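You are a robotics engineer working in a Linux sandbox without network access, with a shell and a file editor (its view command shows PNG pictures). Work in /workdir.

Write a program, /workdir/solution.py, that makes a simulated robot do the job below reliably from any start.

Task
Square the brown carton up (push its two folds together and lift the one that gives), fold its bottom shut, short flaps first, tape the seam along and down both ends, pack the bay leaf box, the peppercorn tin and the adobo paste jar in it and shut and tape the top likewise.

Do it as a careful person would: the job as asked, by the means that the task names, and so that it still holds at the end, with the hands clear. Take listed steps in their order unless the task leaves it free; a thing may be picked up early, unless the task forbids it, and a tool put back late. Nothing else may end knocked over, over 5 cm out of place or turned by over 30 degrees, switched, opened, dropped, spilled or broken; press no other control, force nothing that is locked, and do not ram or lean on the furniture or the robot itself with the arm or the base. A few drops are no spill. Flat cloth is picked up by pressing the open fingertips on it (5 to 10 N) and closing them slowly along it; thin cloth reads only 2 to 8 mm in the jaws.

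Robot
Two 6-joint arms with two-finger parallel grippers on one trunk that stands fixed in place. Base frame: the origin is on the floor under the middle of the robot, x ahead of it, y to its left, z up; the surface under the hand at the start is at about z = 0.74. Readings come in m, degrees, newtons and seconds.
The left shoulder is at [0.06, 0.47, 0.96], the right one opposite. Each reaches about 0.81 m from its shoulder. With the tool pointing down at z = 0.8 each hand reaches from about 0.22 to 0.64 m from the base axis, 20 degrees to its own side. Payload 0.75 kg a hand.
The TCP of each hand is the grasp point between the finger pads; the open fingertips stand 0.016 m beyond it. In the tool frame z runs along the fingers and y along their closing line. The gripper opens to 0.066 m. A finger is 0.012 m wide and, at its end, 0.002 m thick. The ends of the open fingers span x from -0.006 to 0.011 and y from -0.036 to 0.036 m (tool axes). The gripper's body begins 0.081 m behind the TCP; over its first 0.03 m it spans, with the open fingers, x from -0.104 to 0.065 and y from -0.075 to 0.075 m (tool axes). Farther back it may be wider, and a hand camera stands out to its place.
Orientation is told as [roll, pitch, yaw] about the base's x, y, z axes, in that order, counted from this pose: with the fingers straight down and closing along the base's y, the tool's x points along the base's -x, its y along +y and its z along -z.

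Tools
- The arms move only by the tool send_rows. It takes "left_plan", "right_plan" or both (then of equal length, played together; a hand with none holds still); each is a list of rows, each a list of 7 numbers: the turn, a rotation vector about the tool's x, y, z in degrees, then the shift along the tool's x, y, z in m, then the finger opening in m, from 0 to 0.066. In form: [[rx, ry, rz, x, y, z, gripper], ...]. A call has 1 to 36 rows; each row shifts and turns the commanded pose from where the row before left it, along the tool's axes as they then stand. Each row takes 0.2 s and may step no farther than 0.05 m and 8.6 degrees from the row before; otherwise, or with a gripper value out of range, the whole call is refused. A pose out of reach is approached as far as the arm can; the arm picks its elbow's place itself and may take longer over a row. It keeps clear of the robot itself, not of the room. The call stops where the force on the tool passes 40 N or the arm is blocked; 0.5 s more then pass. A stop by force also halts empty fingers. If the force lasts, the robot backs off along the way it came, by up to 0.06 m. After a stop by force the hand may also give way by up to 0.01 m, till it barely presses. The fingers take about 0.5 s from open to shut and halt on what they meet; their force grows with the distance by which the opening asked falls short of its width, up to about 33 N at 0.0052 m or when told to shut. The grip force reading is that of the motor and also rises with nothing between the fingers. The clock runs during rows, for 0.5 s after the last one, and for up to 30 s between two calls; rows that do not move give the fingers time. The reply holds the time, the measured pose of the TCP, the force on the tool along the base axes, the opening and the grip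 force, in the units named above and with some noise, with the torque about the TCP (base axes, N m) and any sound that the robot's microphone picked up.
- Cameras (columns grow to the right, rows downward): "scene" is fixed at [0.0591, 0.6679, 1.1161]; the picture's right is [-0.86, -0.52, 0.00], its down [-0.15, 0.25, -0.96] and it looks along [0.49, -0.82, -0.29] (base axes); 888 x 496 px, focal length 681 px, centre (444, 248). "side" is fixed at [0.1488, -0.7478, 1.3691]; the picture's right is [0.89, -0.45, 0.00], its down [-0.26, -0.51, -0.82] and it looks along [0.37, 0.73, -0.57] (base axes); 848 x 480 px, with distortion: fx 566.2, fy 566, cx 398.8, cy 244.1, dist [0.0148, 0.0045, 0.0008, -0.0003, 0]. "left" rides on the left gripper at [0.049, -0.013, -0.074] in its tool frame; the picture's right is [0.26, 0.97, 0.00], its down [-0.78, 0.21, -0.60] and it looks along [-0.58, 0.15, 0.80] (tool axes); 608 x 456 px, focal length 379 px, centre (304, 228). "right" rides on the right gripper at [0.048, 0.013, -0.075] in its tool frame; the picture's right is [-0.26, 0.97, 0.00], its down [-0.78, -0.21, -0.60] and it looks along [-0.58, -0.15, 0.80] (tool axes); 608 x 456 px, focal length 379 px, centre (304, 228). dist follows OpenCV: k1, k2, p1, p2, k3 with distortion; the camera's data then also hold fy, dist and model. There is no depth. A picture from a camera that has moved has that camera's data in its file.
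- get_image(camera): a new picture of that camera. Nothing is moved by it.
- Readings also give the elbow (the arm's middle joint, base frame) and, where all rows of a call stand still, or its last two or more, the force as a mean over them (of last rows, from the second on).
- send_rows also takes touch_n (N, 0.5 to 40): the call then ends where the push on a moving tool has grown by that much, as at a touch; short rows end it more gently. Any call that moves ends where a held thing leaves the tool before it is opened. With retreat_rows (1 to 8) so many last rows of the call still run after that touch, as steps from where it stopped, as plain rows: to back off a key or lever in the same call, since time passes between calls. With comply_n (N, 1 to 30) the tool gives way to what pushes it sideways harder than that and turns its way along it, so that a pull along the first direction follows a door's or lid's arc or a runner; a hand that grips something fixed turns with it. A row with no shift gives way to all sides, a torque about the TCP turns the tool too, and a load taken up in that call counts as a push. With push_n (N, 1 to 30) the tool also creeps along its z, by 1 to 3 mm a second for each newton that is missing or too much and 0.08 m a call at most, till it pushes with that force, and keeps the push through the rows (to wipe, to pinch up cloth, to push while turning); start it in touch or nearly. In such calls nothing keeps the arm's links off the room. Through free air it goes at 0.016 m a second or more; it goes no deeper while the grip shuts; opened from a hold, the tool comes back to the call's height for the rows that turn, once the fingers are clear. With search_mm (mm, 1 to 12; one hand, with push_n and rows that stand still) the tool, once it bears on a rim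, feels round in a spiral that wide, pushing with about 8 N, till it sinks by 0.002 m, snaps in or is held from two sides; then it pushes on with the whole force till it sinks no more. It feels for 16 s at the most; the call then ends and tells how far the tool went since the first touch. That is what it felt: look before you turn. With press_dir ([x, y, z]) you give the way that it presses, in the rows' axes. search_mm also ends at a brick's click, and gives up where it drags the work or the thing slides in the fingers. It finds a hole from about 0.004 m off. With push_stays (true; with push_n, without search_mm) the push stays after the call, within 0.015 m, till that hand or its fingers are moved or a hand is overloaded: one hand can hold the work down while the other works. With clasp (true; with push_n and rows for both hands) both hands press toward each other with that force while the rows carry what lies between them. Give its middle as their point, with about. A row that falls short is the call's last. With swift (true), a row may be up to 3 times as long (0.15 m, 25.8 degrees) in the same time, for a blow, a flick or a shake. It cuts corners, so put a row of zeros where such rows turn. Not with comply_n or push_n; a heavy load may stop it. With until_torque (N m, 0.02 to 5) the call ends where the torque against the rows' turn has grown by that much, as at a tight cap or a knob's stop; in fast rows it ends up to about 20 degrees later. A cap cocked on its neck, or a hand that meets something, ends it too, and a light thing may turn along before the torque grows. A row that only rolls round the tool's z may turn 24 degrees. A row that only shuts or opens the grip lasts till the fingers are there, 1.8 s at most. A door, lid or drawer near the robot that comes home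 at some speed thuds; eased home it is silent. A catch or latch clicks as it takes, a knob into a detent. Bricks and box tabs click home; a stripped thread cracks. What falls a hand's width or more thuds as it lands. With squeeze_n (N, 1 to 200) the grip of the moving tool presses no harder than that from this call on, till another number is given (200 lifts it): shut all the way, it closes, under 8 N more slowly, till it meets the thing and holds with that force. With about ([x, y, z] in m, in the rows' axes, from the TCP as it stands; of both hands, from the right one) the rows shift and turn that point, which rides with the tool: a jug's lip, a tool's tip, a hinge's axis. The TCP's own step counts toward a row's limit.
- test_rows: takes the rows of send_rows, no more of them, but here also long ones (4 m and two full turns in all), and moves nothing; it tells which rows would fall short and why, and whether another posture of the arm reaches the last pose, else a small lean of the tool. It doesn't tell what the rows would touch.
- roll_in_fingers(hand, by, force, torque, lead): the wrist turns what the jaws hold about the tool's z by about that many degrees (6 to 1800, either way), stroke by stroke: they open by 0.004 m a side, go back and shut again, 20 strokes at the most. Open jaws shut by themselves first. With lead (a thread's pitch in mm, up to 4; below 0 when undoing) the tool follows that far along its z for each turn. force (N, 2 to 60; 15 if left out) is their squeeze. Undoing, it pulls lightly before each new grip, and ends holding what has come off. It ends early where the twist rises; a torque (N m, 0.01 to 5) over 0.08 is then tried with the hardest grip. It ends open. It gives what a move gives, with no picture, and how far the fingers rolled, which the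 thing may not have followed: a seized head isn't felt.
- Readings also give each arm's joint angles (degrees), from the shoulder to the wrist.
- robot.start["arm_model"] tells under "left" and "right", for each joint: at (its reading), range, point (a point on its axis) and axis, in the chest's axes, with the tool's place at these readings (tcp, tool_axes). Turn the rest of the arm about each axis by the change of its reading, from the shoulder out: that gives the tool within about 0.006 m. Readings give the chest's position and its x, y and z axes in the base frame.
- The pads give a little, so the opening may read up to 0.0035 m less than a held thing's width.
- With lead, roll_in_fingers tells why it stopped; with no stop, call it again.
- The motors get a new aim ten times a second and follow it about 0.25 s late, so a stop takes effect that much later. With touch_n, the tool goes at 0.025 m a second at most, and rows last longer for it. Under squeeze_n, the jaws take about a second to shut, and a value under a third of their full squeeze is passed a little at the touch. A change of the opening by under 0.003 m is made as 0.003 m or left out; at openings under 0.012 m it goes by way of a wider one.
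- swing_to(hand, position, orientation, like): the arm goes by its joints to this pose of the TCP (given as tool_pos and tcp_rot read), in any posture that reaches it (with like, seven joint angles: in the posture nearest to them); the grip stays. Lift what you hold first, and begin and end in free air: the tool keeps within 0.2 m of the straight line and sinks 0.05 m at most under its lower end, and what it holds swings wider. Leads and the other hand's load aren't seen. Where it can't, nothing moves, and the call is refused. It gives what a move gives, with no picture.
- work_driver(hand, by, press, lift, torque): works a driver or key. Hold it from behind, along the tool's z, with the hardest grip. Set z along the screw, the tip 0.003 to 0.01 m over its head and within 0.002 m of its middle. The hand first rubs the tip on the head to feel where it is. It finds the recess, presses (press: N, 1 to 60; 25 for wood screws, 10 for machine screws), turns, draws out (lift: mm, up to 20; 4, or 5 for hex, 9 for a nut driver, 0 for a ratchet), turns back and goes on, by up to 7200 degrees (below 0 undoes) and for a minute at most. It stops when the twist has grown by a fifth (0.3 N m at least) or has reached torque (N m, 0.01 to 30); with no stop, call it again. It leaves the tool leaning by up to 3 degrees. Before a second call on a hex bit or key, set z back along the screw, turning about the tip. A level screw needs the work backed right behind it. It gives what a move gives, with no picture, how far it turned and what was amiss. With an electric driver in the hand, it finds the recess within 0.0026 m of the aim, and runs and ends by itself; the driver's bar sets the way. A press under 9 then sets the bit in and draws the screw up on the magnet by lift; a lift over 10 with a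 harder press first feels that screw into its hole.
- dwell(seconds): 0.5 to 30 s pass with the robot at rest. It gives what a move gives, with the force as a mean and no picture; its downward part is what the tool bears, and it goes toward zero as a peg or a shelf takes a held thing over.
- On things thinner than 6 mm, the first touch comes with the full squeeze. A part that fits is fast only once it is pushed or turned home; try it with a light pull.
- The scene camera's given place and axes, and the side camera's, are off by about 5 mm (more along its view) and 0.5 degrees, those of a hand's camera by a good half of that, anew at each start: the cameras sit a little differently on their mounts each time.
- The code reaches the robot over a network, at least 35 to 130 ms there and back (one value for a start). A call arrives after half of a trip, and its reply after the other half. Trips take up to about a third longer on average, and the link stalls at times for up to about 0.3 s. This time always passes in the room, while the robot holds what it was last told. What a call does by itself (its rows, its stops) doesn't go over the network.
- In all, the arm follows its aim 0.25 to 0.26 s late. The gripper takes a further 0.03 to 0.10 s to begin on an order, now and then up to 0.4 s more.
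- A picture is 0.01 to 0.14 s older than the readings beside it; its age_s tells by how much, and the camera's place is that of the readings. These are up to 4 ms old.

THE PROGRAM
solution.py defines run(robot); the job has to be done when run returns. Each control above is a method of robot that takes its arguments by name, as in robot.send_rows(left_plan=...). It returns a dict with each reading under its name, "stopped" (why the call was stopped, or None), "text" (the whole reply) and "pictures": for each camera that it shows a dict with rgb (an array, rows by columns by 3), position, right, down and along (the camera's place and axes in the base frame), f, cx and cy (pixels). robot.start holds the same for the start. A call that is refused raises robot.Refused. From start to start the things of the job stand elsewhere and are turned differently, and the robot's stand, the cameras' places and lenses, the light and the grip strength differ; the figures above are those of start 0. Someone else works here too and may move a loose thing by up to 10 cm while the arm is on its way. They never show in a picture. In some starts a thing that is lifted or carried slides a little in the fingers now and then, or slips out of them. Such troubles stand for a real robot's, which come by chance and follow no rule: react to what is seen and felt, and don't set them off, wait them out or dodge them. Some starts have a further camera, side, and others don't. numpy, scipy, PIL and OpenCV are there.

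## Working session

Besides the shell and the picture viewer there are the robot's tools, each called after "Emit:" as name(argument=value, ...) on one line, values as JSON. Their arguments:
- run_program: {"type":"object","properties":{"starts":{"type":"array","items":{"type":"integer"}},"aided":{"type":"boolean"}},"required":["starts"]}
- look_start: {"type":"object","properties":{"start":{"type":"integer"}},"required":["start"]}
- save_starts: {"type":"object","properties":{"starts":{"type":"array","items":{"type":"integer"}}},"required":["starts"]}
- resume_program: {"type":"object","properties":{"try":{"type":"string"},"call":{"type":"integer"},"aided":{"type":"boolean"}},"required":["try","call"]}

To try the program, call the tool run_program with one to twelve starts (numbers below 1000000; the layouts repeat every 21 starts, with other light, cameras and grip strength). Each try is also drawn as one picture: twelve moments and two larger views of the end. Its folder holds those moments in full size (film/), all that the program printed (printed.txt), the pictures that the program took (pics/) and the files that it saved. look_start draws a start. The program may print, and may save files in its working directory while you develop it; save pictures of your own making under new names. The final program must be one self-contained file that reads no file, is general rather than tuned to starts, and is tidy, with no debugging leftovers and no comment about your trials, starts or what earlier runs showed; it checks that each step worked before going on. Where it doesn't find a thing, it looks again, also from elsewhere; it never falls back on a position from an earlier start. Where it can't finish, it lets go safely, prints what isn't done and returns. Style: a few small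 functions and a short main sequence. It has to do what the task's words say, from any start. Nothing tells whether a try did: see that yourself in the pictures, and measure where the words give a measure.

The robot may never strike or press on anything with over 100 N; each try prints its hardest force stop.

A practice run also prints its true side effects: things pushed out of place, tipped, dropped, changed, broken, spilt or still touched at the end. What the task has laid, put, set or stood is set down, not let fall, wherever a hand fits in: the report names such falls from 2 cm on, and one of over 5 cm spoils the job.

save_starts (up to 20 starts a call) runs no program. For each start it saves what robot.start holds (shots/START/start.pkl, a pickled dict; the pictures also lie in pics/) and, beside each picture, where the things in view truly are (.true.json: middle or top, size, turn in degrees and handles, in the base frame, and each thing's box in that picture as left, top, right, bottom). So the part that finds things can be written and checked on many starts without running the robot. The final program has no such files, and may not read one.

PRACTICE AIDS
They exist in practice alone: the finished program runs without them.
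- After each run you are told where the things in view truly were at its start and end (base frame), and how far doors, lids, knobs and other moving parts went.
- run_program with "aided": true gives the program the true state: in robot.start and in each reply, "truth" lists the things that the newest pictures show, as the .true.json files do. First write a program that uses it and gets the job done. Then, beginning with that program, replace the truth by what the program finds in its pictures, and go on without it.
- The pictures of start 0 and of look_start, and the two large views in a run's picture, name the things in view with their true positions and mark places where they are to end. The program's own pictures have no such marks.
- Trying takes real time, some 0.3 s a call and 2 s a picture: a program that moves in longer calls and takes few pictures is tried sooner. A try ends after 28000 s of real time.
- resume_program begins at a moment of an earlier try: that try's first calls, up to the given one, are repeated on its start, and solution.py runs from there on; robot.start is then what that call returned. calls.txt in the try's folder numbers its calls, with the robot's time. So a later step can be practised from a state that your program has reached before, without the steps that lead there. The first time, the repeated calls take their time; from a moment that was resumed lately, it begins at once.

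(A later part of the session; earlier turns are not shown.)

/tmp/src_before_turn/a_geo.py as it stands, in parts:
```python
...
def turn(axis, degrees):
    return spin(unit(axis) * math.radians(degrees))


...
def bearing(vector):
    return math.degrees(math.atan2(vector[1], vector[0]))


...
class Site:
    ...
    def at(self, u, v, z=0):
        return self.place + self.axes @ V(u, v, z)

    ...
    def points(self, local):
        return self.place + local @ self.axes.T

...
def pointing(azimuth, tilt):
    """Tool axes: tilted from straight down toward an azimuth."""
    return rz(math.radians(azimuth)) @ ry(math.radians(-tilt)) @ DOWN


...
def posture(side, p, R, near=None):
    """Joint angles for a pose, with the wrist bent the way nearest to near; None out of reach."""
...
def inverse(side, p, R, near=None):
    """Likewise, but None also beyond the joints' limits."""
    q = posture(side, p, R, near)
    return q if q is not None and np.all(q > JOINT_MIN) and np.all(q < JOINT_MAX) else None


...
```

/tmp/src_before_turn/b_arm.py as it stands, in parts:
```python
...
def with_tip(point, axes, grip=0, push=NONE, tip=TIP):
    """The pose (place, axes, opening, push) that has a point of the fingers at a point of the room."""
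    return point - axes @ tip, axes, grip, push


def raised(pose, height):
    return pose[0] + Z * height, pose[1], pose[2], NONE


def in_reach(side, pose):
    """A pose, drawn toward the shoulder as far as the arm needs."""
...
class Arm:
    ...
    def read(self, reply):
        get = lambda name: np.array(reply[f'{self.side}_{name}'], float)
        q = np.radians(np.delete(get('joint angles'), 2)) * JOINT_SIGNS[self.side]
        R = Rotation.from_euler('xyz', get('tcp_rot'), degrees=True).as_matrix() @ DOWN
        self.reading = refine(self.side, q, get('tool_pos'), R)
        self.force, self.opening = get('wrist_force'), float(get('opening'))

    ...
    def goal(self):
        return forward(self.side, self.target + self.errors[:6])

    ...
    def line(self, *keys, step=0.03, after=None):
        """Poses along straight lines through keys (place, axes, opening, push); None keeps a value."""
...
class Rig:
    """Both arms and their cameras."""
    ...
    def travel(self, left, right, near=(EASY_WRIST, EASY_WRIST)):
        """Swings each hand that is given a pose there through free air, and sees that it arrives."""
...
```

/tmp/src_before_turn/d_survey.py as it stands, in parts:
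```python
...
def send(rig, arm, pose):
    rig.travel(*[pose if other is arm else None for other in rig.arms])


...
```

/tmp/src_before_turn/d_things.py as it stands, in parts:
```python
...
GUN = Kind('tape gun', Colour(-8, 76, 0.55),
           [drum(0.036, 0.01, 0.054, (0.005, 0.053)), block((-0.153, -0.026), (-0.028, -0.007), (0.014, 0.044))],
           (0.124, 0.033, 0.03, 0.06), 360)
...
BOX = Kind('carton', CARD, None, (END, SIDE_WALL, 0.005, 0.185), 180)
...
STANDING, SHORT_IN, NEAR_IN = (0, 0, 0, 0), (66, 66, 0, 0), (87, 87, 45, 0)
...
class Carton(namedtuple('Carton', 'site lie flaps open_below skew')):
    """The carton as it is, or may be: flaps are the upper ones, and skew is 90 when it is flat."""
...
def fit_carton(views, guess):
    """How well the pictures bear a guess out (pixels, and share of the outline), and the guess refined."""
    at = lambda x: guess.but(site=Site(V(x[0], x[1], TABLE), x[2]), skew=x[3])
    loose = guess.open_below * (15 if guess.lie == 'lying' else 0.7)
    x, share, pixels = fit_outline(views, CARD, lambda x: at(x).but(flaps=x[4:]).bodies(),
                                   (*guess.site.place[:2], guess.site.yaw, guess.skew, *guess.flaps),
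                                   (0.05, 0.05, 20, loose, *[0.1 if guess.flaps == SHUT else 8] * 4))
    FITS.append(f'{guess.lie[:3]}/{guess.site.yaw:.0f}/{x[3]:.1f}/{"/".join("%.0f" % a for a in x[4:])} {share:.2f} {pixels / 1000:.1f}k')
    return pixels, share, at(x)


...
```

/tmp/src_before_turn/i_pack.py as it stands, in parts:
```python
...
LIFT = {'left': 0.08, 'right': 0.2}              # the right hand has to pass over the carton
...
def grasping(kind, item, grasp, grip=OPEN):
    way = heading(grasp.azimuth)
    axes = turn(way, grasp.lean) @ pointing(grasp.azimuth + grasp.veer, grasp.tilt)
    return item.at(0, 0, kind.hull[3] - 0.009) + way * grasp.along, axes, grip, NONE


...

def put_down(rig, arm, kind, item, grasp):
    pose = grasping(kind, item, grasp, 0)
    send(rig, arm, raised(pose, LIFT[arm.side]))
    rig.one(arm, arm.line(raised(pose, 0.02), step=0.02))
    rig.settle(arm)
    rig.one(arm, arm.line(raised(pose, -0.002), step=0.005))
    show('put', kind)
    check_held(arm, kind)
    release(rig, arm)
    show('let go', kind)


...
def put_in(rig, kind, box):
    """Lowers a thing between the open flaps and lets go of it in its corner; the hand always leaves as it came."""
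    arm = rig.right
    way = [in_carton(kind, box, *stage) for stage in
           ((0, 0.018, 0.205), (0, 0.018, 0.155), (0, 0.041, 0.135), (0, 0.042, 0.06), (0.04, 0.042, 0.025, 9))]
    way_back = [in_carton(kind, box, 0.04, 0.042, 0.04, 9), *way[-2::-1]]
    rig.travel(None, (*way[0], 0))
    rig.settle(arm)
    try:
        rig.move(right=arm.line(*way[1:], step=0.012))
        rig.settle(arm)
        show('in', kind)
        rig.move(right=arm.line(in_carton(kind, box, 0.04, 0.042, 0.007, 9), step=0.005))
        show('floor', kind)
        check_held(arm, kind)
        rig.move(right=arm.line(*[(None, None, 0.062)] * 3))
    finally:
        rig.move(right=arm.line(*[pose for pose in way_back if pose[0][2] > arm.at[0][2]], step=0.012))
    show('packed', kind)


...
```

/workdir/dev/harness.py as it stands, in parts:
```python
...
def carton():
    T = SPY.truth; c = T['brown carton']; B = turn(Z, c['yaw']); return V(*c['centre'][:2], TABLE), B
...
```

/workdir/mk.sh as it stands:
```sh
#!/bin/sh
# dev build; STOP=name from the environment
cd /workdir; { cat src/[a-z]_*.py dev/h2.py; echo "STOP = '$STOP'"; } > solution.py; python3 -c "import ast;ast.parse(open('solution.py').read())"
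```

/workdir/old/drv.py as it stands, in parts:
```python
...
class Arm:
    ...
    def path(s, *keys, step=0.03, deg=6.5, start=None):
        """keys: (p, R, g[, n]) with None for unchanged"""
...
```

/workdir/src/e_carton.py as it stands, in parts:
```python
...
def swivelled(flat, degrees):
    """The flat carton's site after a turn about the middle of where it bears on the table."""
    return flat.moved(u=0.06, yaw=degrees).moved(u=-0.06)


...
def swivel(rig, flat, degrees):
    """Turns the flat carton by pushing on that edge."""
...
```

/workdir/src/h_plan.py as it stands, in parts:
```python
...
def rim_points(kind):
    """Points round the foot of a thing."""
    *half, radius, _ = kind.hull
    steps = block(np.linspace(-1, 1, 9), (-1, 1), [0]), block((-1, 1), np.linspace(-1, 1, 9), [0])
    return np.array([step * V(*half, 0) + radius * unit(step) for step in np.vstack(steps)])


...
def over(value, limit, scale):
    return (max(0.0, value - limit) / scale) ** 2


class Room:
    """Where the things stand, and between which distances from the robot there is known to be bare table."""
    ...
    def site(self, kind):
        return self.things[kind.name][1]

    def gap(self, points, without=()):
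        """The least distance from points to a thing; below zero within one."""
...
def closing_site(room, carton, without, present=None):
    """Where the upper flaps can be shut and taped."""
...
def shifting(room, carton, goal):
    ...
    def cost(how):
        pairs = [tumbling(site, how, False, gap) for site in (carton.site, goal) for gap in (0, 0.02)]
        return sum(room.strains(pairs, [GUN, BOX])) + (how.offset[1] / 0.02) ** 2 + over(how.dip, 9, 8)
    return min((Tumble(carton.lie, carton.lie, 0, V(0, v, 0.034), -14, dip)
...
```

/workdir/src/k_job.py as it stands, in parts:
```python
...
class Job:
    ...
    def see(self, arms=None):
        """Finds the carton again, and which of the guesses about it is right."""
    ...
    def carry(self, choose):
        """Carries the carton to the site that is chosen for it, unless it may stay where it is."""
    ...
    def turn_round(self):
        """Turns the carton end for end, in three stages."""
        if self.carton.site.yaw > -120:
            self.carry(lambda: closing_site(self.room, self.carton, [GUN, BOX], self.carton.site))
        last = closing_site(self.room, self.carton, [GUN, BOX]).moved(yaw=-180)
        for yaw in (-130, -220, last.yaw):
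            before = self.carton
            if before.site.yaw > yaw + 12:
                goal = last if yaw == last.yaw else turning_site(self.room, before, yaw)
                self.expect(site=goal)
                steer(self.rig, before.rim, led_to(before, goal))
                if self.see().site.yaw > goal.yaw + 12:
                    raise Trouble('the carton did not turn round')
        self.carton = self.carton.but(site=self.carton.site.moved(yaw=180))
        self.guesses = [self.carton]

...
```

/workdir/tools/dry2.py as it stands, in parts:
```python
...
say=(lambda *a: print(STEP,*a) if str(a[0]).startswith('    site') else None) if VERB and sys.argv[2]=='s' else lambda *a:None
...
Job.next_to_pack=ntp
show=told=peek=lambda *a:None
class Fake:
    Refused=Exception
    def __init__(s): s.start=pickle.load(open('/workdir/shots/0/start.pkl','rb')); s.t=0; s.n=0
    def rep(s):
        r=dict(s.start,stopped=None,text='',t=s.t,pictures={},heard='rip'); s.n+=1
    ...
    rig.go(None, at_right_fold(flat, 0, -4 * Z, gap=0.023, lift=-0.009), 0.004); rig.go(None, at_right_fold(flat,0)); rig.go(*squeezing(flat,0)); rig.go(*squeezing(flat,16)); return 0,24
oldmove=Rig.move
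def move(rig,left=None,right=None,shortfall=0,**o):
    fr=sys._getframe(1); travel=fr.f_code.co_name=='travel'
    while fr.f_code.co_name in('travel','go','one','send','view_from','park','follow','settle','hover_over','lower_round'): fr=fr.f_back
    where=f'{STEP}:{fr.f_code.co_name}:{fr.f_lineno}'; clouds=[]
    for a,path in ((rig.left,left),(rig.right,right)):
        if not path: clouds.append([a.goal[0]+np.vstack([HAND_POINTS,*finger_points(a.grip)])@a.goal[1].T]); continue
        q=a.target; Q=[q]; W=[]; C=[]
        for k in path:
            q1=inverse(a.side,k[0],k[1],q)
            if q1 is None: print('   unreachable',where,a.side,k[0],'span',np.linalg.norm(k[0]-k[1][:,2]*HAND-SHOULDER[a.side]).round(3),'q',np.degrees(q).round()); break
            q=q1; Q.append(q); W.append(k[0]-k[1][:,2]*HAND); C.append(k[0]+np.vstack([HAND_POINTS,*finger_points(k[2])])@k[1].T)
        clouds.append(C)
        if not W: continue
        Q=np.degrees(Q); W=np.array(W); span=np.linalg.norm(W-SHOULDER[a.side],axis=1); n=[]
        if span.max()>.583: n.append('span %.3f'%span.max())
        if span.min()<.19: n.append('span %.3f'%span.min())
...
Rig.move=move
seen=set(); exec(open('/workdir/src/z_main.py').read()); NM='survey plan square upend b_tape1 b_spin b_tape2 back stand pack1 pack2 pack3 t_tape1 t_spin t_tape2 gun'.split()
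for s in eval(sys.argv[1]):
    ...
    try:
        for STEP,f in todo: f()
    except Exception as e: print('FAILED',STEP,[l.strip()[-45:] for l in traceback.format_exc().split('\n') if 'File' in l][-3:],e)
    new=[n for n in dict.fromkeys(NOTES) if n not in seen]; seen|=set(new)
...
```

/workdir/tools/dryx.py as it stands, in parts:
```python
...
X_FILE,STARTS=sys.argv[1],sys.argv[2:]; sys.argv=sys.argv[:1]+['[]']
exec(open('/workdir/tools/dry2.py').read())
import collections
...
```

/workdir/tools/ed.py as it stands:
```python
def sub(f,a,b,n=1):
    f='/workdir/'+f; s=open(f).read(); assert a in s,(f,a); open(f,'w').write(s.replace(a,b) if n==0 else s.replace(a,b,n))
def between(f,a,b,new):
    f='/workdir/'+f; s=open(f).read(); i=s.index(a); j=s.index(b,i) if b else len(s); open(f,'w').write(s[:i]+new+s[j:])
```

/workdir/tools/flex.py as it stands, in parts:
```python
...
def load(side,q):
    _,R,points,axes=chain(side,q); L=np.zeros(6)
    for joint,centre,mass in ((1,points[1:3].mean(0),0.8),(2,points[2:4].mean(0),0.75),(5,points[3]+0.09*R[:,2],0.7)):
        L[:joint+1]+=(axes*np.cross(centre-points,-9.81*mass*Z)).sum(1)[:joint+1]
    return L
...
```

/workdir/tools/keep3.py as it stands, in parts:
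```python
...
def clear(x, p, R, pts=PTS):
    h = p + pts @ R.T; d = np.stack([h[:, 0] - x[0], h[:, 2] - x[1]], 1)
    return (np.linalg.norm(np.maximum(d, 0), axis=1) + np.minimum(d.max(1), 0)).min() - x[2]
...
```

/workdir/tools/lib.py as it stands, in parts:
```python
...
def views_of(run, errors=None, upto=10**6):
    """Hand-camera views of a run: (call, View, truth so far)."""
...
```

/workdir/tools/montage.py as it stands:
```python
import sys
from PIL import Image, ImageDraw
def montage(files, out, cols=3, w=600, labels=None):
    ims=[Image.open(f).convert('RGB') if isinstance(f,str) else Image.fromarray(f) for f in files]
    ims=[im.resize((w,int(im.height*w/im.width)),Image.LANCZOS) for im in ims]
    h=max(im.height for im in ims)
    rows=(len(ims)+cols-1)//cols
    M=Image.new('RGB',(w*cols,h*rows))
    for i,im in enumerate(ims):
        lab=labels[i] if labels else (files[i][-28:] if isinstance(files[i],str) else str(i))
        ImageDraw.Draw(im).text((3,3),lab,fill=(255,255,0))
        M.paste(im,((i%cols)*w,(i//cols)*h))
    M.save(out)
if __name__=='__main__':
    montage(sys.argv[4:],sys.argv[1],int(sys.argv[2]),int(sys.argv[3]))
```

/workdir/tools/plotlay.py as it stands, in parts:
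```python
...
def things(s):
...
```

```bash
cd /workdir && python3 - <<'EOF'
s=open('tools/dry2.py').read()
s=s.replace("oldmove=Rig.move\n", '''oldmove=Rig.move
HELD={}
_co=close_on
def close_on(rig,arm,kind,item,grasp):
    item=_co(rig,arm,kind,item,grasp); p,R=grasping(kind,item,grasp)[:2]; foot=item.points(rim_points(kind)[::2])+Z*0.004
    HELD.clear(); HELD[arm.side]=(kind,(foot-p)@R); return item
def held_note(a,path,where):
    if a.side not in HELD or a.grip!=0 or not job.in_hand or job.in_hand[1] is GUN or len(path)<2: return
    if np.linalg.norm((path[-1][0]-a.goal[0])[:2])<0.05 or path[-1][0][2]<0.8: return
    kind,local=HELD[a.side]; pts=np.vstack([k[0]+local@k[1].T for k in path]); n=[]
    for k,v in job.room.things.items():
        if k!=kind.name:
            one=Room(0,0); one.things={k:v}; g=one.gap(pts)
            if g<0.018: n.append('%s %.0f'%(k,g*1000))
    if n: NOTES.append(f'HELD {where} {a.side[0]} {kind.name[:3]} '+' '.join(n))
''')
s=s.replace("        q=a.target; Q=[q]; W=[]; C=[]\n","        held_note(a,path,where); q=a.target; Q=[q]; W=[]; C=[]\n")
open('tools/dry2.py','w').write(s)
EOF
cat > dryp <<'EOF'
#!/bin/sh
# packing notes only
cd /workdir; ./dry > /tmp/dry_p.txt 2>&1; awk '/^#/{printf "%s", substr($0,1,4); sub(/^# [0-9]+ t [0-9]+ calls [0-9]+ /,""); n=split($0,a,"; "); for(i=1;i<=n;i++) if (a[i] ~ /HELD|put_down|put_in|ferry/) printf " | %s", a[i]; print ""; next} {print}' /tmp/dry_p.txt | cut -c1-330
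EOF
chmod +x dryp; ./dryp
```

```text
FAILED plan [' "/workdir/src/h_plan.py", line 127, in costs', 'dir/src/h_plan.py", line 120, in taping_poses', '/workdir/src/g_tape.py", line 111, in rolling'] 'dict' object has no attribute 'T'
# 0 
FAILED plan [' "/workdir/src/h_plan.py", line 127, in costs', 'dir/src/h_plan.py", line 120, in taping_poses', '/workdir/src/g_tape.py", line 111, in rolling'] 'dict' object has no attribute 'T'
# 2 
FAILED plan [' "/workdir/src/h_plan.py", line 127, in costs', 'dir/src/h_plan.py", line 120, in taping_poses', '/workdir/src/g_tape.py", line 111, in rolling'] 'dict' object has no attribute 'T'
# 4 
FAILED plan [' "/workdir/src/h_plan.py", line 127, in costs', 'dir/src/h_plan.py", line 120, in taping_poses', '/workdir/src/g_tape.py", line 111, in rolling'] 'dict' object has no attribute 'T'
# 6 
FAILED plan [' "/workdir/src/h_plan.py", line 127, in costs', 'dir/src/h_plan.py", line 120, in taping_poses', '/workdir/src/g_tape.py", line 111, in rolling'] 'dict' object has no attribute 'T'
# 8 
FAILED plan [' "/workdir/src/h_plan.py", line 127, in costs', 'dir/src/h_plan.py", line 120, in taping_poses', '/workdir/src/g_tape.py", line 111, in rolling'] 'dict' object has no attribute 'T'
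# 10
FAILED plan [' "/workdir/src/h_plan.py", line 127, in costs', 'dir/src/h_plan.py", line 120, in taping_poses', '/workdir/src/g_tape.py", line 111, in rolling'] 'dict' object has no attribute 'T'
# 12
FAILED plan [' "/workdir/src/h_plan.py", line 127, in costs', 'dir/src/h_plan.py", line 120, in taping_poses', '/workdir/src/g_tape.py", line 111, in rolling'] 'dict' object has no attribute 'T'
# 14
FAILED plan [' "/workdir/src/h_plan.py", line 127, in costs', 'dir/src/h_plan.py", line 120, in taping_poses', '/workdir/src/g_tape.py", line 111, in rolling'] 'dict' object has no attribute 'T'
# 16
FAILED plan [' "/workdir/src/h_plan.py", line 127, in costs', 'dir/src/h_plan.py", line 120, in taping_poses', '/workdir/src/g_tape.py", line 111, in rolling'] 'dict' object has no attribute 'T'
# 18
FAILED plan [' "/workdir/src/h_plan.py", line 127, in costs', 'dir/src/h_plan.py", line 120, in taping_poses', '/workdir/src/g_tape.py", line 111, in rolling'] 'dict' object has no attribute 'T'
# 20
FAILED plan [' "/workdir/src/h_plan.py", line 127, in costs', 'dir/src/h_plan.py", line 120, in taping_poses', '/workdir/src/g_tape.py", line 111, in rolling'] 'dict' object has no attribute 'T'
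# 1 
FAILED plan [' "/workdir/src/h_plan.py", line 127, in costs', 'dir/src/h_plan.py", line 120, in taping_poses', '/workdir/src/g_tape.py", line 111, in rolling'] 'dict' object has no attribute 'T'
# 3 
FAILED plan [' "/workdir/src/h_plan.py", line 127, in costs', 'dir/src/h_plan.py", line 120, in taping_poses', '/workdir/src/g_tape.py", line 111, in rolling'] 'dict' object has no attribute 'T'
# 5 
FAILED plan [' "/workdir/src/h_plan.py", line 127, in costs', 'dir/src/h_plan.py", line 120, in taping_poses', '/workdir/src/g_tape.py", line 111, in rolling'] 'dict' object has no attribute 'T'
# 7 
FAILED plan [' "/workdir/src/h_plan.py", line 127, in costs', 'dir/src/h_plan.py", line 120, in taping_poses', '/workdir/src/g_tape.py", line 111, in rolling'] 'dict' object has no attribute 'T'
# 9 
FAILED plan [' "/workdir/src/h_plan.py", line 127, in costs', 'dir/src/h_plan.py", line 120, in taping_poses', '/workdir/src/g_tape.py", line 111, in rolling'] 'dict' object has no attribute 'T'
# 11
FAILED plan [' "/workdir/src/h_plan.py", line 127, in costs', 'dir/src/h_plan.py", line 120, in taping_poses', '/workdir/src/g_tape.py", line 111, in rolling'] 'dict' object has no attribute 'T'
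# 13
FAILED plan [' "/workdir/src/h_plan.py", line 127, in costs', 'dir/src/h_plan.py", line 120, in taping_poses', '/workdir/src/g_tape.py", line 111, in rolling'] 'dict' object has no attribute 'T'
# 15
FAILED plan [' "/workdir/src/h_plan.py", line 127, in costs', 'dir/src/h_plan.py", line 120, in taping_poses', '/workdir/src/g_tape.py", line 111, in rolling'] 'dict' object has no attribute 'T'
# 17
FAILED plan [' "/workdir/src/h_plan.py", line 127, in costs', 'dir/src/h_plan.py", line 120, in taping_poses', '/workdir/src/g_tape.py", line 111, in rolling'] 'dict' object has no attribute 'T'
# 19
```

```bash
cd /workdir && sed -i "s/HELD={}/CARGO={}/; s/HELD.clear(); HELD\[/CARGO.clear(); CARGO[/; s/not in HELD/not in CARGO/; s/=HELD\[a.side\]/=CARGO[a.side]/" tools/dry2.py && python3 - <<'EOF'
s=open('/workdir/tools/dry2.py').read()
s=s.replace("    try:\n        for STEP,f in todo: f()","""    if os.environ.get('ONLY')=='pack':
        def jump(): job.carton=Carton(job.landing['upright'],'upright',STANDING,False,0); job.guesses=[job.carton]; job.see()
        todo=todo[:2]+[('jump',jump)]+todo[9:12]
    try:
        for STEP,f in todo: f()""")
open('/workdir/tools/dry2.py','w').write(s)
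EOF
sed -i 's#; ./dry >#; ONLY=pack ./dry >#; s#| cut -c1-330#| cut -c1-330 | grep "[|F]" | head -24#' dryp; time ./dryp
```

```text
# 0  | HELD pack3:put_in:156 r ado carton 6
# 4  | HELD pack3:put_in:156 r ado carton 7
# 6  | HELD pack2:put_in:156 r pep carton 16 | HELD pack3:put_in:156 r ado carton 8
# 8  | HELD pack2:put_in:156 r ado carton 7
# 12 | HELD pack1:put_in:156 r bay carton 10 | HELD pack3:put_in:156 r ado carton 1
# 14 | HELD pack1:put_in:156 r bay carton 16
# 16 | HELD pack3:put_in:156 r ado carton 5
# 18 | HELD pack3:put_in:156 r ado carton 3
# 1  | HELD pack1:put_down:132 l bay tray -12 peppercorn tin 2 | HELD pack3:put_in:156 r ado carton 7
# 3  | HELD pack2:put_in:156 r ado carton 6
# 5  | HELD pack2:put_in:156 r pep carton 15 | HELD pack3:put_in:156 r ado carton 11
# 7  | HELD pack3:put_in:156 r ado carton 6
# 9  | HELD pack3:put_in:156 r ado carton 10
# 15 | HELD pack3:put_in:156 r ado carton 8
real	1m45.320s
user	3m17.337s
sys	0m0.617s
```

```bash
cd /workdir && python3 - <<'EOF'
exec(open('tools/ed.py').read())
sub('src/i_pack.py', '''def put_down(rig, arm, kind, item, grasp):
    pose = grasping(kind, item, grasp, 0)
    send(rig, arm, raised(pose, LIFT[arm.side]))
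''', '''def ferry(rig, arm, pose):
    """Carries a thing to a pose: level and straight if the joints can follow that, since a swing dips on its way."""
    path = arm.line(pose, step=0.025)
    joints = [inverse(arm.side, p, R) for p, R, _, _ in [arm.pose, *path]]
    if all(q is not None for q in joints) and np.abs(np.diff(joints, axis=0)).max() < 0.3:
        rig.one(arm, path)
    else:
        say('    SWING', arm.side)
        send(rig, arm, pose)


def put_down(rig, arm, kind, item, grasp):
    pose = grasping(kind, item, grasp, 0)
    ferry(rig, arm, raised(pose, LIFT[arm.side]))
''')
sub('src/i_pack.py', "    rig.travel(None, (*way[0], 0))\n", "    ferry(rig, arm, (*way[0], 0))\n")
sub('src/k_job.py', '''        if self.carton.site.yaw > -120:
            self.carry(lambda: closing_site(self.room, self.carton, [GUN, BOX], self.carton.site))
''', '')
sub('src/h_plan.py', "over(how.dip, 9, 8)", "over(how.dip, 9, 4)")
s=open('tools/dry2.py').read()
s=s.replace("in('travel','go','one',","in('travel','ferry','go','one',").replace("show=told=peek=lambda *a:None","show=told=peek=lambda *a:None\n_say=say\ndef say(*a):\n    if 'SWING' in str(a[0]): NOTES.append(f'ferry SWING {STEP} {a[1]} {s}')\n    _say(*a)")
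open('tools/dry2.py','w').write(s)
EOF
./dryp
```

```text
# 1  | ferry SWING pack1 left 1 | HELD pack1:put_down:143 l bay tray -12 peppercorn tin 2
```

```bash
cd /workdir && cat > /tmp/dbg.py <<'EOF'
s=open('/workdir/tools/dry2.py').read()
s=s.replace("seen=set();","""_f=ferry
def ferry(rig,arm,pose):
    if arm.side=='left':
        for p,R,*_ in [arm.pose,*arm.line(pose,step=0.025)][::2]:
            q=posture(arm.side,p,R); print((p*1000).round(),'tilt %.0f az %.0f'%(np.degrees(np.arccos(-R[2,2])),bearing(R[:,2])), q is not None and np.degrees(q).round())
    return _f(rig,arm,pose)
seen=set();""")
exec(s)
EOF
ONLY=pack python3 /tmp/dbg.py "(1,)" 2>&1 | head -16 | cut -c1-120
```

```text
[517.  32. 851.] tilt 41 az 9 [-54.  54.  53.  42.  60. -91.]
[501.  37. 851.] tilt 41 az -4 [-54.  45.  70.  45.  45. -88.]
[486.  41. 851.] tilt 42 az -16 [-53.  39.  82.  48.  33. -81.]
[470.  46. 851.] tilt 42 az -28 [-51.  35.  91.  47.  21. -71.]
[454.  51. 851.] tilt 43 az -40 [-49.  31.  97.  33.  11. -46.]
[439.  56. 851.] tilt 43 az -52 [-46.  29. 101. -30.   8.  28.]
[423.  61. 851.] tilt 43 az -64 [-43.  28. 104. -61.  16.  71.]
[407.  66. 851.] tilt 42 az -76 [-41.  28. 104. -64.  25.  86.]
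[391.  71. 851.] tilt 42 az -88 [-39.  28. 103. -61.  35.  95.]
[376.  76. 851.] tilt 41 az -100 [-38.  29. 100. -57.  44. 101.]
[360.  81. 851.] tilt 41 az -113 [-38.  31.  97. -52.  53. 107.]
[344.  85. 851.] tilt 40 az -125 [-38.  32.  94. -47.  61. 113.]
[523. 117. 856.] tilt 20 az -37 [-37.  39.  73.  -0.  48.   0.]
[475. 104. 856.] tilt 20 az -29 [-43.  34.  82.   7.  45. -18.]
[426.  91. 856.] tilt 20 az -21 [-49.  30.  89.  13.  44. -37.]
[378.  78. 856.] tilt 20 az -13 [-56.  28.  92.  19.  46. -55.]
```

```bash
cd /workdir && python3 - <<'EOF'
exec(open('tools/ed.py').read())
between('src/i_pack.py', 'def ferry(', 'def put_down(', '''def ferry(rig, arm, pose):
    """Carries a thing to a pose: level and straight if the joints can follow, else higher up, as a swing dips."""
    joints = [inverse(arm.side, p, R) for p, R, _, _ in [arm.pose, *arm.line(pose, step=0.025)]]
    if any(q is None for q in joints) or np.abs(np.diff(joints, axis=0)).max() > 0.3:
        say('    SWING', arm.side)
        rig.one(arm, arm.line(in_reach(arm.side, raised(arm.pose, 0.07)), step=0.02))
        send(rig, arm, in_reach(arm.side, raised(pose, 0.07)))
    rig.one(arm, arm.line(pose, step=0.025))


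''')
EOF
./dryp; grep -n -B3 -A25 "^def fold_near_flap" src/f_flaps.py | cut -d- -f2- | head -5; grep -A16 'a flap did not' runs/088_start484/log.txt | grep -E 'saw|TROUBLE|out t|wedge|short' | cut -c1-200
```

```text
# 1  | ferry SWING pack1 left 1
    return with_tip(point, axes, 0, normal * crease_force(angle) * strength)


75:def fold_near_flap(rig, rim):
    """The right hand's fingers, wedged between the short flaps, hold them down till the near flap traps them."""
TROUBLE a flap did not stay folded @ ['tape_end', 'shut']
      saw carton [ 0.409 -0.179] -97.2 err [1 5] 1.1   w 87.7 | inv/-97/3.4/65/58/37/4 0.80 66.6k
[161] wedge t=321 l:e-1/-3/3 F-0/-2/-6 o0 r:e-1/1/1 F4/3/2 o66 w 87.7 b 88/83/40/1 t 1/-0/1/1 332/-171/866 -98/90
[162] wedge t=322 l:e-1/-3/4 F1/-1/-6 o0 r:e-4/-0/-4 F-2/-2/3 o66 w 87.7 b 89/83/40/1 t 1/-0/1/1 332/-171/866 -98/90
[163] wedge t=323 l:e-1/-3/4 F-0/-2/-5 o0 r:e-4/-0/-7 F2/1/5 o66 w 87.5 b 94/86/40/1 t 1/-0/1/1 332/-171/866 -98/90
[164] wedge t=324 l:e-1/-3/5 F0/-1/-4 o0 r:e-4/0/-12 F3/1/6 o66 w 87.4 b 102/92/40/1 t 1/-0/1/1 331/-171/866 -98/90
[165] wedge t=324 l:e-1/-3/5 F1/-2/-5 o0 r:e-4/1/-12 F2/1/10 o66 w 87.4 b 105/94/40/1 t 1/-0/1/1 331/-171/866 -98/90
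[166] wedge t=325 l:e-1/-3/6 F-0/-6/-5 o0 r:e-3/1/-9 F1/0/11 o66 w 87.4 b 105/94/40/1 t 1/-0/1/1 332/-171/866 -98/90
[167] wedge t=326 l:e-1/-3/6 F1/-7/-5 o0 r:e-3/1/-5 F0/0/13 o66 w 87.4 b 106/94/40/1 t 1/-0/1/2 332/-171/866 -98/90
[168] wedge t=327 l:e-1/-3/6 F1/-6/-4 o0 r:e-1/1/-3 F6/4/15 o66 w 87.4 b 107/94/40/1 t 1/-0/1/2 333/-171/866 -98/90
[169] wedge t=328 l:e-1/-3/6 F1/-7/-4 o0 r:e-1/2/1 F2/1/16 o66 w 87.4 b 107/94/40/1 t 1/-0/1/3 333/-171/866 -98/90
[170] wedge t=328 l:e-1/-3/7 F1/-7/-4 o0 r:e1/2/4 F4/3/18 o66 w 87.4 b 107/94/40/1 t 1/-0/1/3 334/-171/867 -98/90
TROUBLE a flap did not stay folded @ ['tape_end', 'shut']
      saw carton [ 0.427 -0.181] -98.5 err [1 6] 1.3   w 89.2 | upr/-99/0.0/66/66/9/4 0.56 58.6k
[620] wedge t=1135 l:e-1/-0/0 F4/-13/-8 o0 r:e-1/2/-4 F0/-0/4 o66 w 89.2 b 90/90/90/90 t 87/85/41/1 350/-175/792 80/90
[621] wedge t=1136 l:e-1/0/0 F2/-12/-7 o0 r:e-3/0/-11 F2/1/6 o66 w 89.2 b 90/90/90/90 t 87/93/41/1 350/-175/792 80/90
[622] wedge t=1137 l:e-1/0/1 F3/-11/-7 o0 r:e-4/-0/-14 F3/2/6 o66 w 89.2 b 90/90/90/90 t 92/98/41/1 350/-175/792 80/90
[623] wedge t=1138 l:e-1/0/1 F3/-11/-7 o0 r:e-5/-1/-16 F2/0/6 o66 w 89.2 b 90/90/90/90 t 96/101/41/1 349/-176/792 80/90
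[624] wedge t=1138 l:e-1/-0/1 F2/-11/-6 o0 r:e-5/-1/-13 F0/-1/10 o66 w 89.2 b 90/90/90/90 t 97/102/41/1 349/-176/792 80/90
[625] wedge t=1139 l:e-1/-0/1 F2/-10/-6 o0 r:e-4/-1/-10 F-0/-1/12 o66 w 89.2 b 90/90/90/90 t 98/102/41/0 349/-176/792 80/90
[626] wedge t=1140 l:e-1/-0/1 F2/-10/-5 o0 r:e-4/-1/-7 F-1/-1/14 o65 w 89.2 b 90/90/90/90 t 98/103/41/0 349/-176/793 80/90
[627] wedge t=1141 l:e-1/0/1 F2/-10/-6 o0 r:e-3/-1/-5 F2/-0/16 o65 w 89.2 b 90/90/90/90 t 98/104/41/1 349/-176/794 80/91
[628] wedge t=1142 l:e-1/-0/1 F2/-9/-6 o0 r:e-2/-0/-2 F-5/-4/16 o64 w 89.2 b 90/90/90/90 t 98/104/41/1 349/-176/794 80/91
[629] wedge t=1142 l:e-1/-0/2 F2/-9/-6 o0 r:e-1/-0/2 F-1/-2/18 o64 w 89.2 b 90/90/90/90 t 98/105/41/2 350/-175/795 80/91
```

```bash
cd /workdir && grep -h -E "saw carton.*/87/87/[345][0-9]/" runs/08[258]_*/log.txt | grep -E '\| .*\|.*\|' >/dev/null; grep -h -E "saw carton.*\| (inv|upr)/[-0-9]+/[-0-9.]+/8[0-9]/8[0-9]/[2-5][0-9]/-?[0-9] .*\|" runs/08[258]_*/log.txt | awk -F'|' '{split($2,a," "); split($3,b," "); sub("k","",a[3]); sub("k","",b[3]); printf "%.1f %s %s\n", a[3]-b[3], a[1], b[1]}' | sort -n | awk 'NR<=8 || NR%12==0'
```

```text
0.0 inv/-98/3.1/87/87/38/4 inv/-98/3.0/64/61/36/4
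0.0 upr/-99/0.0/87/87/37/4 upr/-99/0.0/67/65/37/4
0.0 upr/-99/0.0/87/87/40/4 upr/-99/0.0/65/64/37/4
0.1 upr/-97/0.0/87/87/42/3 upr/-97/0.0/64/65/38/3
0.1 upr/-98/0.0/87/87/43/4 upr/-98/0.0/66/65/38/4
0.2 inv/-97/4.8/87/87/39/3 inv/-97/4.9/65/64/34/3
0.4 inv/-100/2.8/87/87/46/3 inv/-100/2.9/67/65/37/3
0.8 inv/-97/1.9/87/87/47/3 inv/-97/1.7/64/64/10/3
1.4 upr/-99/0.0/87/87/46/1 upr/-99/0.0/66/65/12/2
1.6 inv/-98/2.6/87/87/47/3 inv/-98/2.2/66/65/11/3
1.7 upr/-97/0.0/87/87/49/4 upr/-97/0.0/64/64/10/4
1.9 inv/-98/1.8/87/87/44/3 inv/-98/1.9/66/66/9/3
4.7 upr/-99/0.0/87/87/45/4 upr/-99/0.0/66/66/-0/4
```

```bash
cd /workdir && python3 - <<'EOF'
exec(open('tools/ed.py').read())
sub('src/d_things.py', "    return pixels, share, at(x)\n", "    return pixels - 60 * np.abs(x[4:] - guess.flaps).sum(), share, at(x)\n")
sub('src/d_things.py', '"""How well the pictures bear a guess out (pixels, and share of the outline), and the guess refined."""', '"""How well the pictures bear a guess out (pixels, less for flaps at other angles; share), and it refined."""')
EOF
grep -B5 -A2 'MOVED leaf' runs/088_start479/log.txt | cut -c1-170; sed -n '1,/CHECKPOINT plan/p' runs/088_start479/log.txt | grep -E ' site |front' | cut -c1-120; grep -E "MOVED leaf" -B3 -A2 runs/088_start478/log.txt | cut -c1-170; python3 - <<'EOF'
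import json,glob
for s in (16,17):
    for f in glob.glob(f'/workdir/shots/{s}/pics/*.true.json'):
        for t in json.load(open(f))['things']:
            if t['name']=='leaflet': print(s,{k:v for k,v in t.items() if k!='box'}); break
        else: continue
        break
EOF
```

```text
    site [ 0.408 -0.184] -92 cost 7.8 {2: 5.1} present 34.6
[82] slid t=148 l:e-1/2/1 F1/-1/0 o66 r:e-2/-1/1 F-11/-7/16 o65 w 2.0 b 0/-0/0/0 t 0/-0/0/0 405/-184/742 -85/0
      saw flat carton [ 0.403 -0.263] -85.1 err [-10  -4] -0.1  share 0.81 views 2 h 0.013 px 133838
    site [ 0.385 -0.186] -97 cost 8.9 {2: 4.7, 7: 1.5} present 19.7
    site [ 0.373 -0.186] -85 cost 0.0 {} 
    MOVED leaflet [0.652, -0.249, 0.873] [0.667, -0.251, 0.873] -88.0 -85.0 0 calls 88 89
    MOVED leaflet [0.669, -0.251, 0.873] [0.675, -0.25, 0.873] -84.0 -84.0 0 calls 92 93
    MOVED brown carton [0.406, -0.184, 0.742] [0.422, -0.177, 0.742] -85.0 -98.0 0 calls 93 94
[94] swivelled -12 t=166 l:e-1/2/1 F1/0/-1 o66 r:e-1/1/1 F-11/-2/2 o0 w 2.0 b 0/-0/0/0 t 0/-0/0/0 422/-177/742 -98/0
    front 0.186 back 0.536 (0.465)
    site [ 0.408 -0.184] -91 cost 7.9 {2: 5.1} present 33.0
    site [ 0.406 -0.185] -98 cost 0.0 {} 
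    site [ 0.429 -0.18 ] -98 cost 0.1 {} 
    site [ 0.406 -0.185] -98 cost 0.0 {} 
    site [ 0.391 -0.181] -97 cost 0.2 {} 
    site [ 0.444 -0.221] -98 cost 4.0 {0: 0.9, 4: 1.8} 
    site [ 0.339 -0.682] 14 cost 0.8 {} 
    site [ 0.339 -0.644] 14 cost 0.4 {} 
[523] clasp 229 t=917 l:e0/2/-4 F10/0/-12 o0 r:e-4/0/-1 F4/-9/-10 o54 w 89.4 b 90/90/90/90 t 0/-0/1/-0 319/-192/814 88/91
[524] clasp 229 t=922 l:e0/0/3 F-8/15/5 o0 r:e-2/-1/-1 F-7/-9/3 o54 w 89.4 b 90/90/90/90 t 0/-0/1/-0 342/-178/817 89/91
[525] down t=923 l:e1/0/5 F-8/16/5 o0 r:e-1/-1/1 F-9/-10/9 o54 w 89.4 b 90/90/90/90 t 1/-0/1/-0 344/-178/793 89/90
    MOVED leaflet [0.622, -0.263, 0.873] [0.629, -0.264, 0.873] -80.0 -81.0 0 calls 514 528
[528] free t=927 l:e-0/1/2 F9/-8/-5 o0 r:e-1/-2/-0 F0/0/-6 o54 w 89.4 b 90/90/90/90 t 1/-0/1/-0 345/-178/792 89/90
      saw carton [ 0.426 -0.176] -90.7 err [4 2] 0.3   w 89.4 | upr/-90/0.0/6/4/0/2 0.79 60.9k | upr/-91/0.0/6/4/0/2 0.79 60.9k
17 {'name': 'leaflet', 'centre': [0.652, -0.249, 0.873], 'size': [0.42, 0.193, 0.265], 'yaw': -88.0, 'tilt': 0, 'foot_top_z': [0.74, 1.005]}
```

```bash
cd /workdir && python3 - <<'EOF'
exec(open('tools/ed.py').read())
between('src/e_carton.py', "    edge, lean = (-0.135", "def swivel(rig", '''    side = -np.sign(degrees)
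    point = swivelled(flat, degrees * share).at(0.215, side * (0.135 + gap), 0.004)
    return with_tip(point, turn(flat.u, 20 * side) @ pointing(flat.yaw + 180, 0))


''')
EOF
grep -h "swivelled" runs/08[258]_*/log.txt | awk '{print $3}' | sort -n | tr '\n' ' '; grep -l "swivelled -" runs/08[258]_*/log.txt | sed -E 's/.*start([0-9]+).*/\1/' | awk '{printf "%d ", $1%21}'; ./mk.sh; ./dry > /tmp/dry_a.txt; grep -E "FAILED|unreach" /tmp/dry_a.txt; grep -o -E "[a-z_0-9]+:swivel[^;]*" /tmp/dry_a.txt | sort -u | head
```

```text
-30 -15 -15 -12 12 21 24 25 38 14 5 14 17 square:swivel:34 r platform 9
square:swivel:36 r platform 9
square:swivel:37 r platform 10
```

```bash
cd /workdir && sed -n '58,200p' src/c_see.py | cut -c1-140 | grep -v '^$' | head -120
```

```text
            cv2.fillConvexPoly(self.hidden, hull, 1)
            cv2.polylines(self.hidden, [hull], True, 1, 34)
    @property
    def pose(self):
        return camera_pose(self.arm.side, self.q, self.arm.errors)
    def pixels(self, points, pose=None):
        place, axes = pose or self.pose
        seen = (points - place) @ axes
        return seen[..., :2] / np.maximum(seen[..., 2:], 0.005) * self.focal + self.centre
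    def tint(self, blur=1.0):
        """Log ratios of red to green and of green to blue: colour whatever the brightness."""
        return -np.diff(np.log(cv2.GaussianBlur(self.rgb, (0, 0), blur) + 2), axis=2)
    def commonest(self, low, high):
        """The commonest tint within a range."""
        tints = self.tint(1.5)[(self.hidden == 0) & (self.rgb.mean(2) > 45)]
        bins = [np.arange(a, b, 0.01) for a, b in zip(low, high)]
        counts = cv2.GaussianBlur(np.histogram2d(*tints.T, bins)[0], (0, 0), 1.5, borderType=cv2.BORDER_CONSTANT)
        return V(*low) + 0.01 * (V(*np.unravel_index(counts.argmax(), counts.shape)) + 0.5)
    def likeness(self, tint, spread):
        """From 0 to 1: how near each pixel comes to a tint."""
        return np.exp(-(((self.tint() - tint) / spread) ** 2).sum(2) / 2).astype(np.float32) * (self.rgb.max(2) > 22)
    def marks(self, colour):
        """From -1 to 1: whether each pixel has a colour; 0 where it is hidden or dark."""
        low, high, least, bridge = colour
        tint = self.tint() - self.arm.grey
        hue, strength = np.degrees(np.arctan2(tint[..., 1], tint[..., 0])), np.linalg.norm(tint, axis=2)
        marks = np.where((hue > low) & (hue < high), np.clip(3 * (strength / least - 1), -1, 1), -1)
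        marks = cv2.morphologyEx(marks.astype(np.float32), cv2.MORPH_CLOSE, disc(bridge))
        return marks * (1 - self.hidden) * np.clip(self.rgb.max(2) / 20 - 1, 0, 1)
    def cover(self, bodies, pose):
        """The pixels that convex bodies, each given by its corners, would cover."""
        mask = np.zeros(self.hidden.shape, np.uint8)
        for corners in bodies:
            cv2.fillConvexPoly(mask, cv2.convexHull((self.pixels(corners, pose) * 16).astype(np.int32)), 1, shift=4)
        return mask
    def from_above(self, image, height, middle, size, cell):
        """image laid out on a level plane (rows along x, columns along y), zero where it is hidden."""
        steps = np.arange(-size, size + cell / 2, cell)
        grid = np.stack(np.broadcast_arrays(middle[0] + steps[:, None], middle[1] + steps, height), -1)
        return sample(image * (1 - self.hidden), self.pixels(grid)).astype(np.float32), grid
def best_match(plan, grid, bodies, yaws, rim):
    """Score and site at which convex bodies, with a rim of something else round them, best match a plan view."""
    cell = grid[1, 0, 0] - grid[0, 0, 0]
    half = round((np.linalg.norm(np.vstack(bodies)[:, :2], axis=1).max() + rim) / cell)
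    best = (-np.inf, None)
    for yaw in yaws:
        shape = np.zeros((2 * half + 1,) * 2, np.float32)
        for body in bodies:
            cells = Site(NONE, yaw).points(body)[:, 1::-1] / cell + half
            cv2.fillConvexPoly(shape, cv2.convexHull((cells * 16).astype(np.int32)), 1, shift=4)
        kernel = 2 * shape - cv2.dilate(shape, disc(round(rim / cell)))
        scores = cv2.filter2D(plan, -1, kernel, borderType=cv2.BORDER_CONSTANT) / np.abs(kernel).sum()
        at = np.unravel_index(scores.argmax(), scores.shape)
        if scores[at] > best[0]:
            best = (scores[at], Site(V(*grid[at][:2], TABLE), yaw))
    return best
def find_edges(view, image, pixels, normals, reach, least):
    """Along each normal, the pixel where image drops most, and whether the drop is clear."""
    steps = np.arange(-reach, reach + 0.01, 0.25 if reach < 5 else 0.5)
    line = pixels[:, None] + normals[:, None] * steps[:, None]
    drop = sample(image, line - normals[:, None]) - sample(image, line + normals[:, None])
    drop[sample(view.hidden, line, 1) > 0] = 0
    at = drop.argmax(1)
    return line[np.arange(len(line)), at], (drop.max(1) > least) & (at > 0) & (at < len(steps) - 1)
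def climb(score, x, steps):
    """Pattern search for the x with the highest score."""
    best = score(x)
    for size in (1, 0.5, 0.25, 0.12):
        for _ in range(15):
            before = x
            for step in np.diag(steps * size)[steps != 0]:
                for trial in (x + step, x - step):
                    if (value := score(trial)) > best:
                        x, best = trial, value
                        break
            if x is before:
                break
    return x
def outline(view, bodies):
    """Points on the outline of convex bodies, as a mix of their corners; and the outward direction at each."""
    corners, mixes, normals, first = view.pixels(np.vstack(bodies)), [], [], 0
    for body in bodies:
        hull = first + cv2.convexHull(corners[first:first + len(body)].astype(np.float32), returnPoints=False).ravel()
        first += len(body)
        for a, b in zip(hull, np.roll(hull, -1)):
            side = corners[b] - corners[a]
            count = round(np.linalg.norm(side) / 5)
            for share in (np.arange(count) + 0.5) / max(count, 1):
                mixes.append(np.bincount([a, b], [1 - share, share], len(corners)))
                normals.append(unit(side[::-1] * V(1, -1)))
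    mixes, normals = np.reshape(mixes, (-1, len(corners))), np.reshape(normals, (-1, 2))
    outer = sample(view.cover(bodies, view.pose), mixes @ corners + 2 * normals) == 0
    keep = outer & (sample(view.hidden, mixes @ corners, 1) == 0)
    return mixes[keep], normals[keep]
def fit_outline(views, colour, bodies, guess, doubt):
    """Numbers (x, y, yaw, ...) for which bodies() has the outline of a colour.
    Also returns the share of the outline that is seen there, and by how many pixels the colour prevails within it.
    """
    marks, poses = [view.marks(colour) for view in views], [view.pose for view in views]
    x, doubt = V(*guess), V(*doubt)
    def overlap(x):
        parts = bodies(x)
        return sum(cv2.sumElems(cv2.copyTo(image, view.cover(parts, pose)))[0]
                   for view, pose, image in zip(views, poses, marks))
    def misses(x):
        corners = np.vstack(bodies(x))
        return np.concatenate([((mixes @ view.pixels(corners, pose) - found) * normals).sum(1)
                               for view, pose, (mixes, found, normals) in zip(views, poses, edges)])
    x = climb(overlap, x, doubt / 2 * ((np.arange(len(x)) < 3) | (doubt > 10)))
    for reach in (14, 8, 4, 3):
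        edges, count = [], 0
        for view, image in zip(views, marks):
            mixes, normals = outline(view, bodies(x))
            found, clear = find_edges(view, image, mixes @ view.pixels(np.vstack(bodies(x))), normals, reach, 0.4)
            edges.append((mixes[clear], found[clear], normals[clear]))
            count += len(mixes)
        scaled = least_squares(lambda y: np.r_[misses(guess + y * doubt), 3 * y], (x - guess) / (doubt + 1e-9),
                               loss='soft_l1' if reach > 5 else 'cauchy', f_scale=1.5, xtol=1e-3, ftol=1e-4).x
        x = guess + scaled * doubt
    return x, (np.abs(misses(x)) < 2.5).sum() / max(count, 20), overlap(x)
```

```bash
cd /workdir && grep -n -E "TROUBLE|gripped|lifted" runs/082_start455/log.txt | sed -n 1,14p | cut -c1-210 | tail -8; python3 - <<'EOF'
import pickle,glob
L=pickle.load(open('/workdir/runs/082_start455/log.pkl','rb'))
k=0;out=[]
for e in L:
    if e['name']=='get_image':
        k+=1
        t=[t for t in e['rep'].get('truth',[]) if 'jar' in t['name']]
        if t and t[0]['tilt']>45 and len(out)<8: out.append((e['call'],k,e['kw'],t[0]['centre'],t[0]['yaw'],t[0]['tilt'],t[0].get('size')))
for o in out: print(o)
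EOF
ls runs/082_start455/pics | sed -n '1,6p;$p'; ls runs/08[0-4]* -d
```

```text
222:[418] lifted t=785 l:e-6/3/-8 F2/-1/-0 o66 r:e1/-0/-2 F2/2/-6 o51 w 89.6 b 90/90/90/90 t 0/-0/1/0 403/-238/792 92/90 | 385/62/961 101/0 in hand 2/-0/14 
235:[447] gripped t=842 l:e1/-0/5 F6/-5/-0 o51 r:e0/-1/1 F3/-1/1 o66 w 89.6 b 90/90/90/90 t 0/-0/1/-0 403/-238/792 92/90 | 460/78/765 101/0 in hand 9/3/15 
236:[449] lifted t=844 l:e-0/1/-2 F2/-3/-8 o51 r:e0/-1/1 F4/-0/1 o66 w 89.6 b 90/90/90/90 t 0/-0/1/-0 403/-238/792 92/90 | 458/80/838 101/0 in hand 9/3/15 
245:[472] gripped t=880 l:e-0/4/1 F4/-0/0 o66 r:e1/2/-0 F-2/-5/4 o51 w 89.6 b 90/90/90/90 t 0/-0/1/-0 403/-238/792 92/90 | 300/65/765 179/0 in hand 2/-1/11 
247:TROUBLE stopped in row 14 (right hand): the held thing left the tool; the commanded pose is now the measured one @ ['<lambda>', 'pack', 'pack_one', 'lift_up', 'one', 'move']
262:TROUBLE the adobo paste jar was not found @ ['withdraw', 'find_lying', 'search']
274:TROUBLE the adobo paste jar was not found @ ['withdraw', 'find_lying', 'search']
321:TROUBLE the adobo paste jar was not found @ ['<lambda>', 'pack', 'pack_one', 'look_for', 'search']
(478, 91, {'camera': 'right'}, [0.465, 0.043, 0.77], 149.0, 89, [0.053, 0.053, 0.041])
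(480, 92, {'camera': 'right'}, [0.465, 0.043, 0.77], 149.0, 89, [0.053, 0.053, 0.041])
(482, 93, {'camera': 'right'}, [0.465, 0.043, 0.77], 149.0, 89, [0.053, 0.053, 0.041])
(484, 94, {'camera': 'right'}, [0.465, 0.043, 0.77], 149.0, 89, [0.053, 0.053, 0.041])
(486, 95, {'camera': 'right'}, [0.465, 0.043, 0.77], 149.0, 89, [0.053, 0.053, 0.041])
(488, 96, {'camera': 'right'}, [0.465, 0.043, 0.77], 149.0, 89, [0.053, 0.053, 0.041])
(490, 97, {'camera': 'right'}, [0.465, 0.043, 0.77], 149.0, 89, [0.053, 0.053, 0.041])
(492, 98, {'camera': 'right'}, [0.465, 0.043, 0.77], 149.0, 89, [0.053, 0.053, 0.041])
000_left.json
000_left.png
000_right.json
000_right.png
000_scene.json
000_scene.png
775_right.png
runs/080_start444
runs/081_start444
runs/082_start453
runs/082_start454
runs/082_start455
runs/082_start456
runs/082_start457
runs/082_start458
runs/082_start459
runs/082_start460
runs/082_start461
runs/082_start462
runs/082_start463
runs/082_start464
runs/083_start418
runs/083_start439
runs/083_start460
runs/083_start463
runs/084_start439
runs/084_start460
runs/084_start463
```

```bash
cd /workdir && grep -n -A14 "^def views_of" tools/lib.py | cut -c1-200; cat > /tmp/v.py <<'EOF'
exec(open('/workdir/tools/lib.py').read())
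vs=views_of('082_start455')
print(type(vs), len(vs), vs[0] if isinstance(vs,list) else list(vs.items())[0])
EOF
python3 /tmp/v.py 2>&1 | cut -c1-300 | tail -3
```

```text
33:def views_of(run, errors=None, upto=10**6):
34-    """Hand-camera views of a run: (call, View, truth so far)."""
35-    d=glob.glob(f'/workdir/runs/{run}')[0]; log=pickle.load(open(d+'/log.pkl','rb')); fs=[f for f in sorted(glob.glob(d+'/pics/*.png'),key=lambda f:int(f.split('/')[-1].split('_')[0])) if '/000_' n
36-    n=sum(e['name']=='get_image' for e in log); fs=fs[len(fs)-n:]; k=0; T={}; out=[]
37-    if errors is None and glob.glob(d+'/ck_*.pkl'): errors={s:a['errors'] for s,a in pickle.load(open(glob.glob(d+'/ck_*.pkl')[0],'rb'))['arms'].items()}
38-    for e in log:
39-        for t in e['rep'].get('truth',[]): T[t['name'].replace('brown carton ','')]=dict(t,call=e['call'])
40-        if e['name']=='get_image':
41-            side=e['kw']['camera']; f=fs[k]; k+=1
42-            if side not in('left','right') or e['call']>upto: continue
43-            assert side in f,(f,side)
44-            A=Arm.__new__(Arm); A.__dict__.update(e['arms'][side]); A.errors=errors[side] if errors else A.errors
45-            v=View(A,loadpic(f)); v.file=f; out.append((e['call'],v,dict(T)))
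46-    return out
47-say=told=show=lambda *a,**k:None; FITS=[]
<class 'list'> 195 (3, <__main__.View object at 0x7ff133351160>, {'brown carton': {'name': 'brown carton', 'centre': [0.414, -0.201, 0.742], 'size': [0.22, 0.101, 0.004], 'yaw': -69.0, 'tilt': 0, 'foot_top_z': [0.74, 0.743], 'call': 3}, 'bay leaf box': {'name': 'bay leaf box', 'centre': [0.304, 0.04
```

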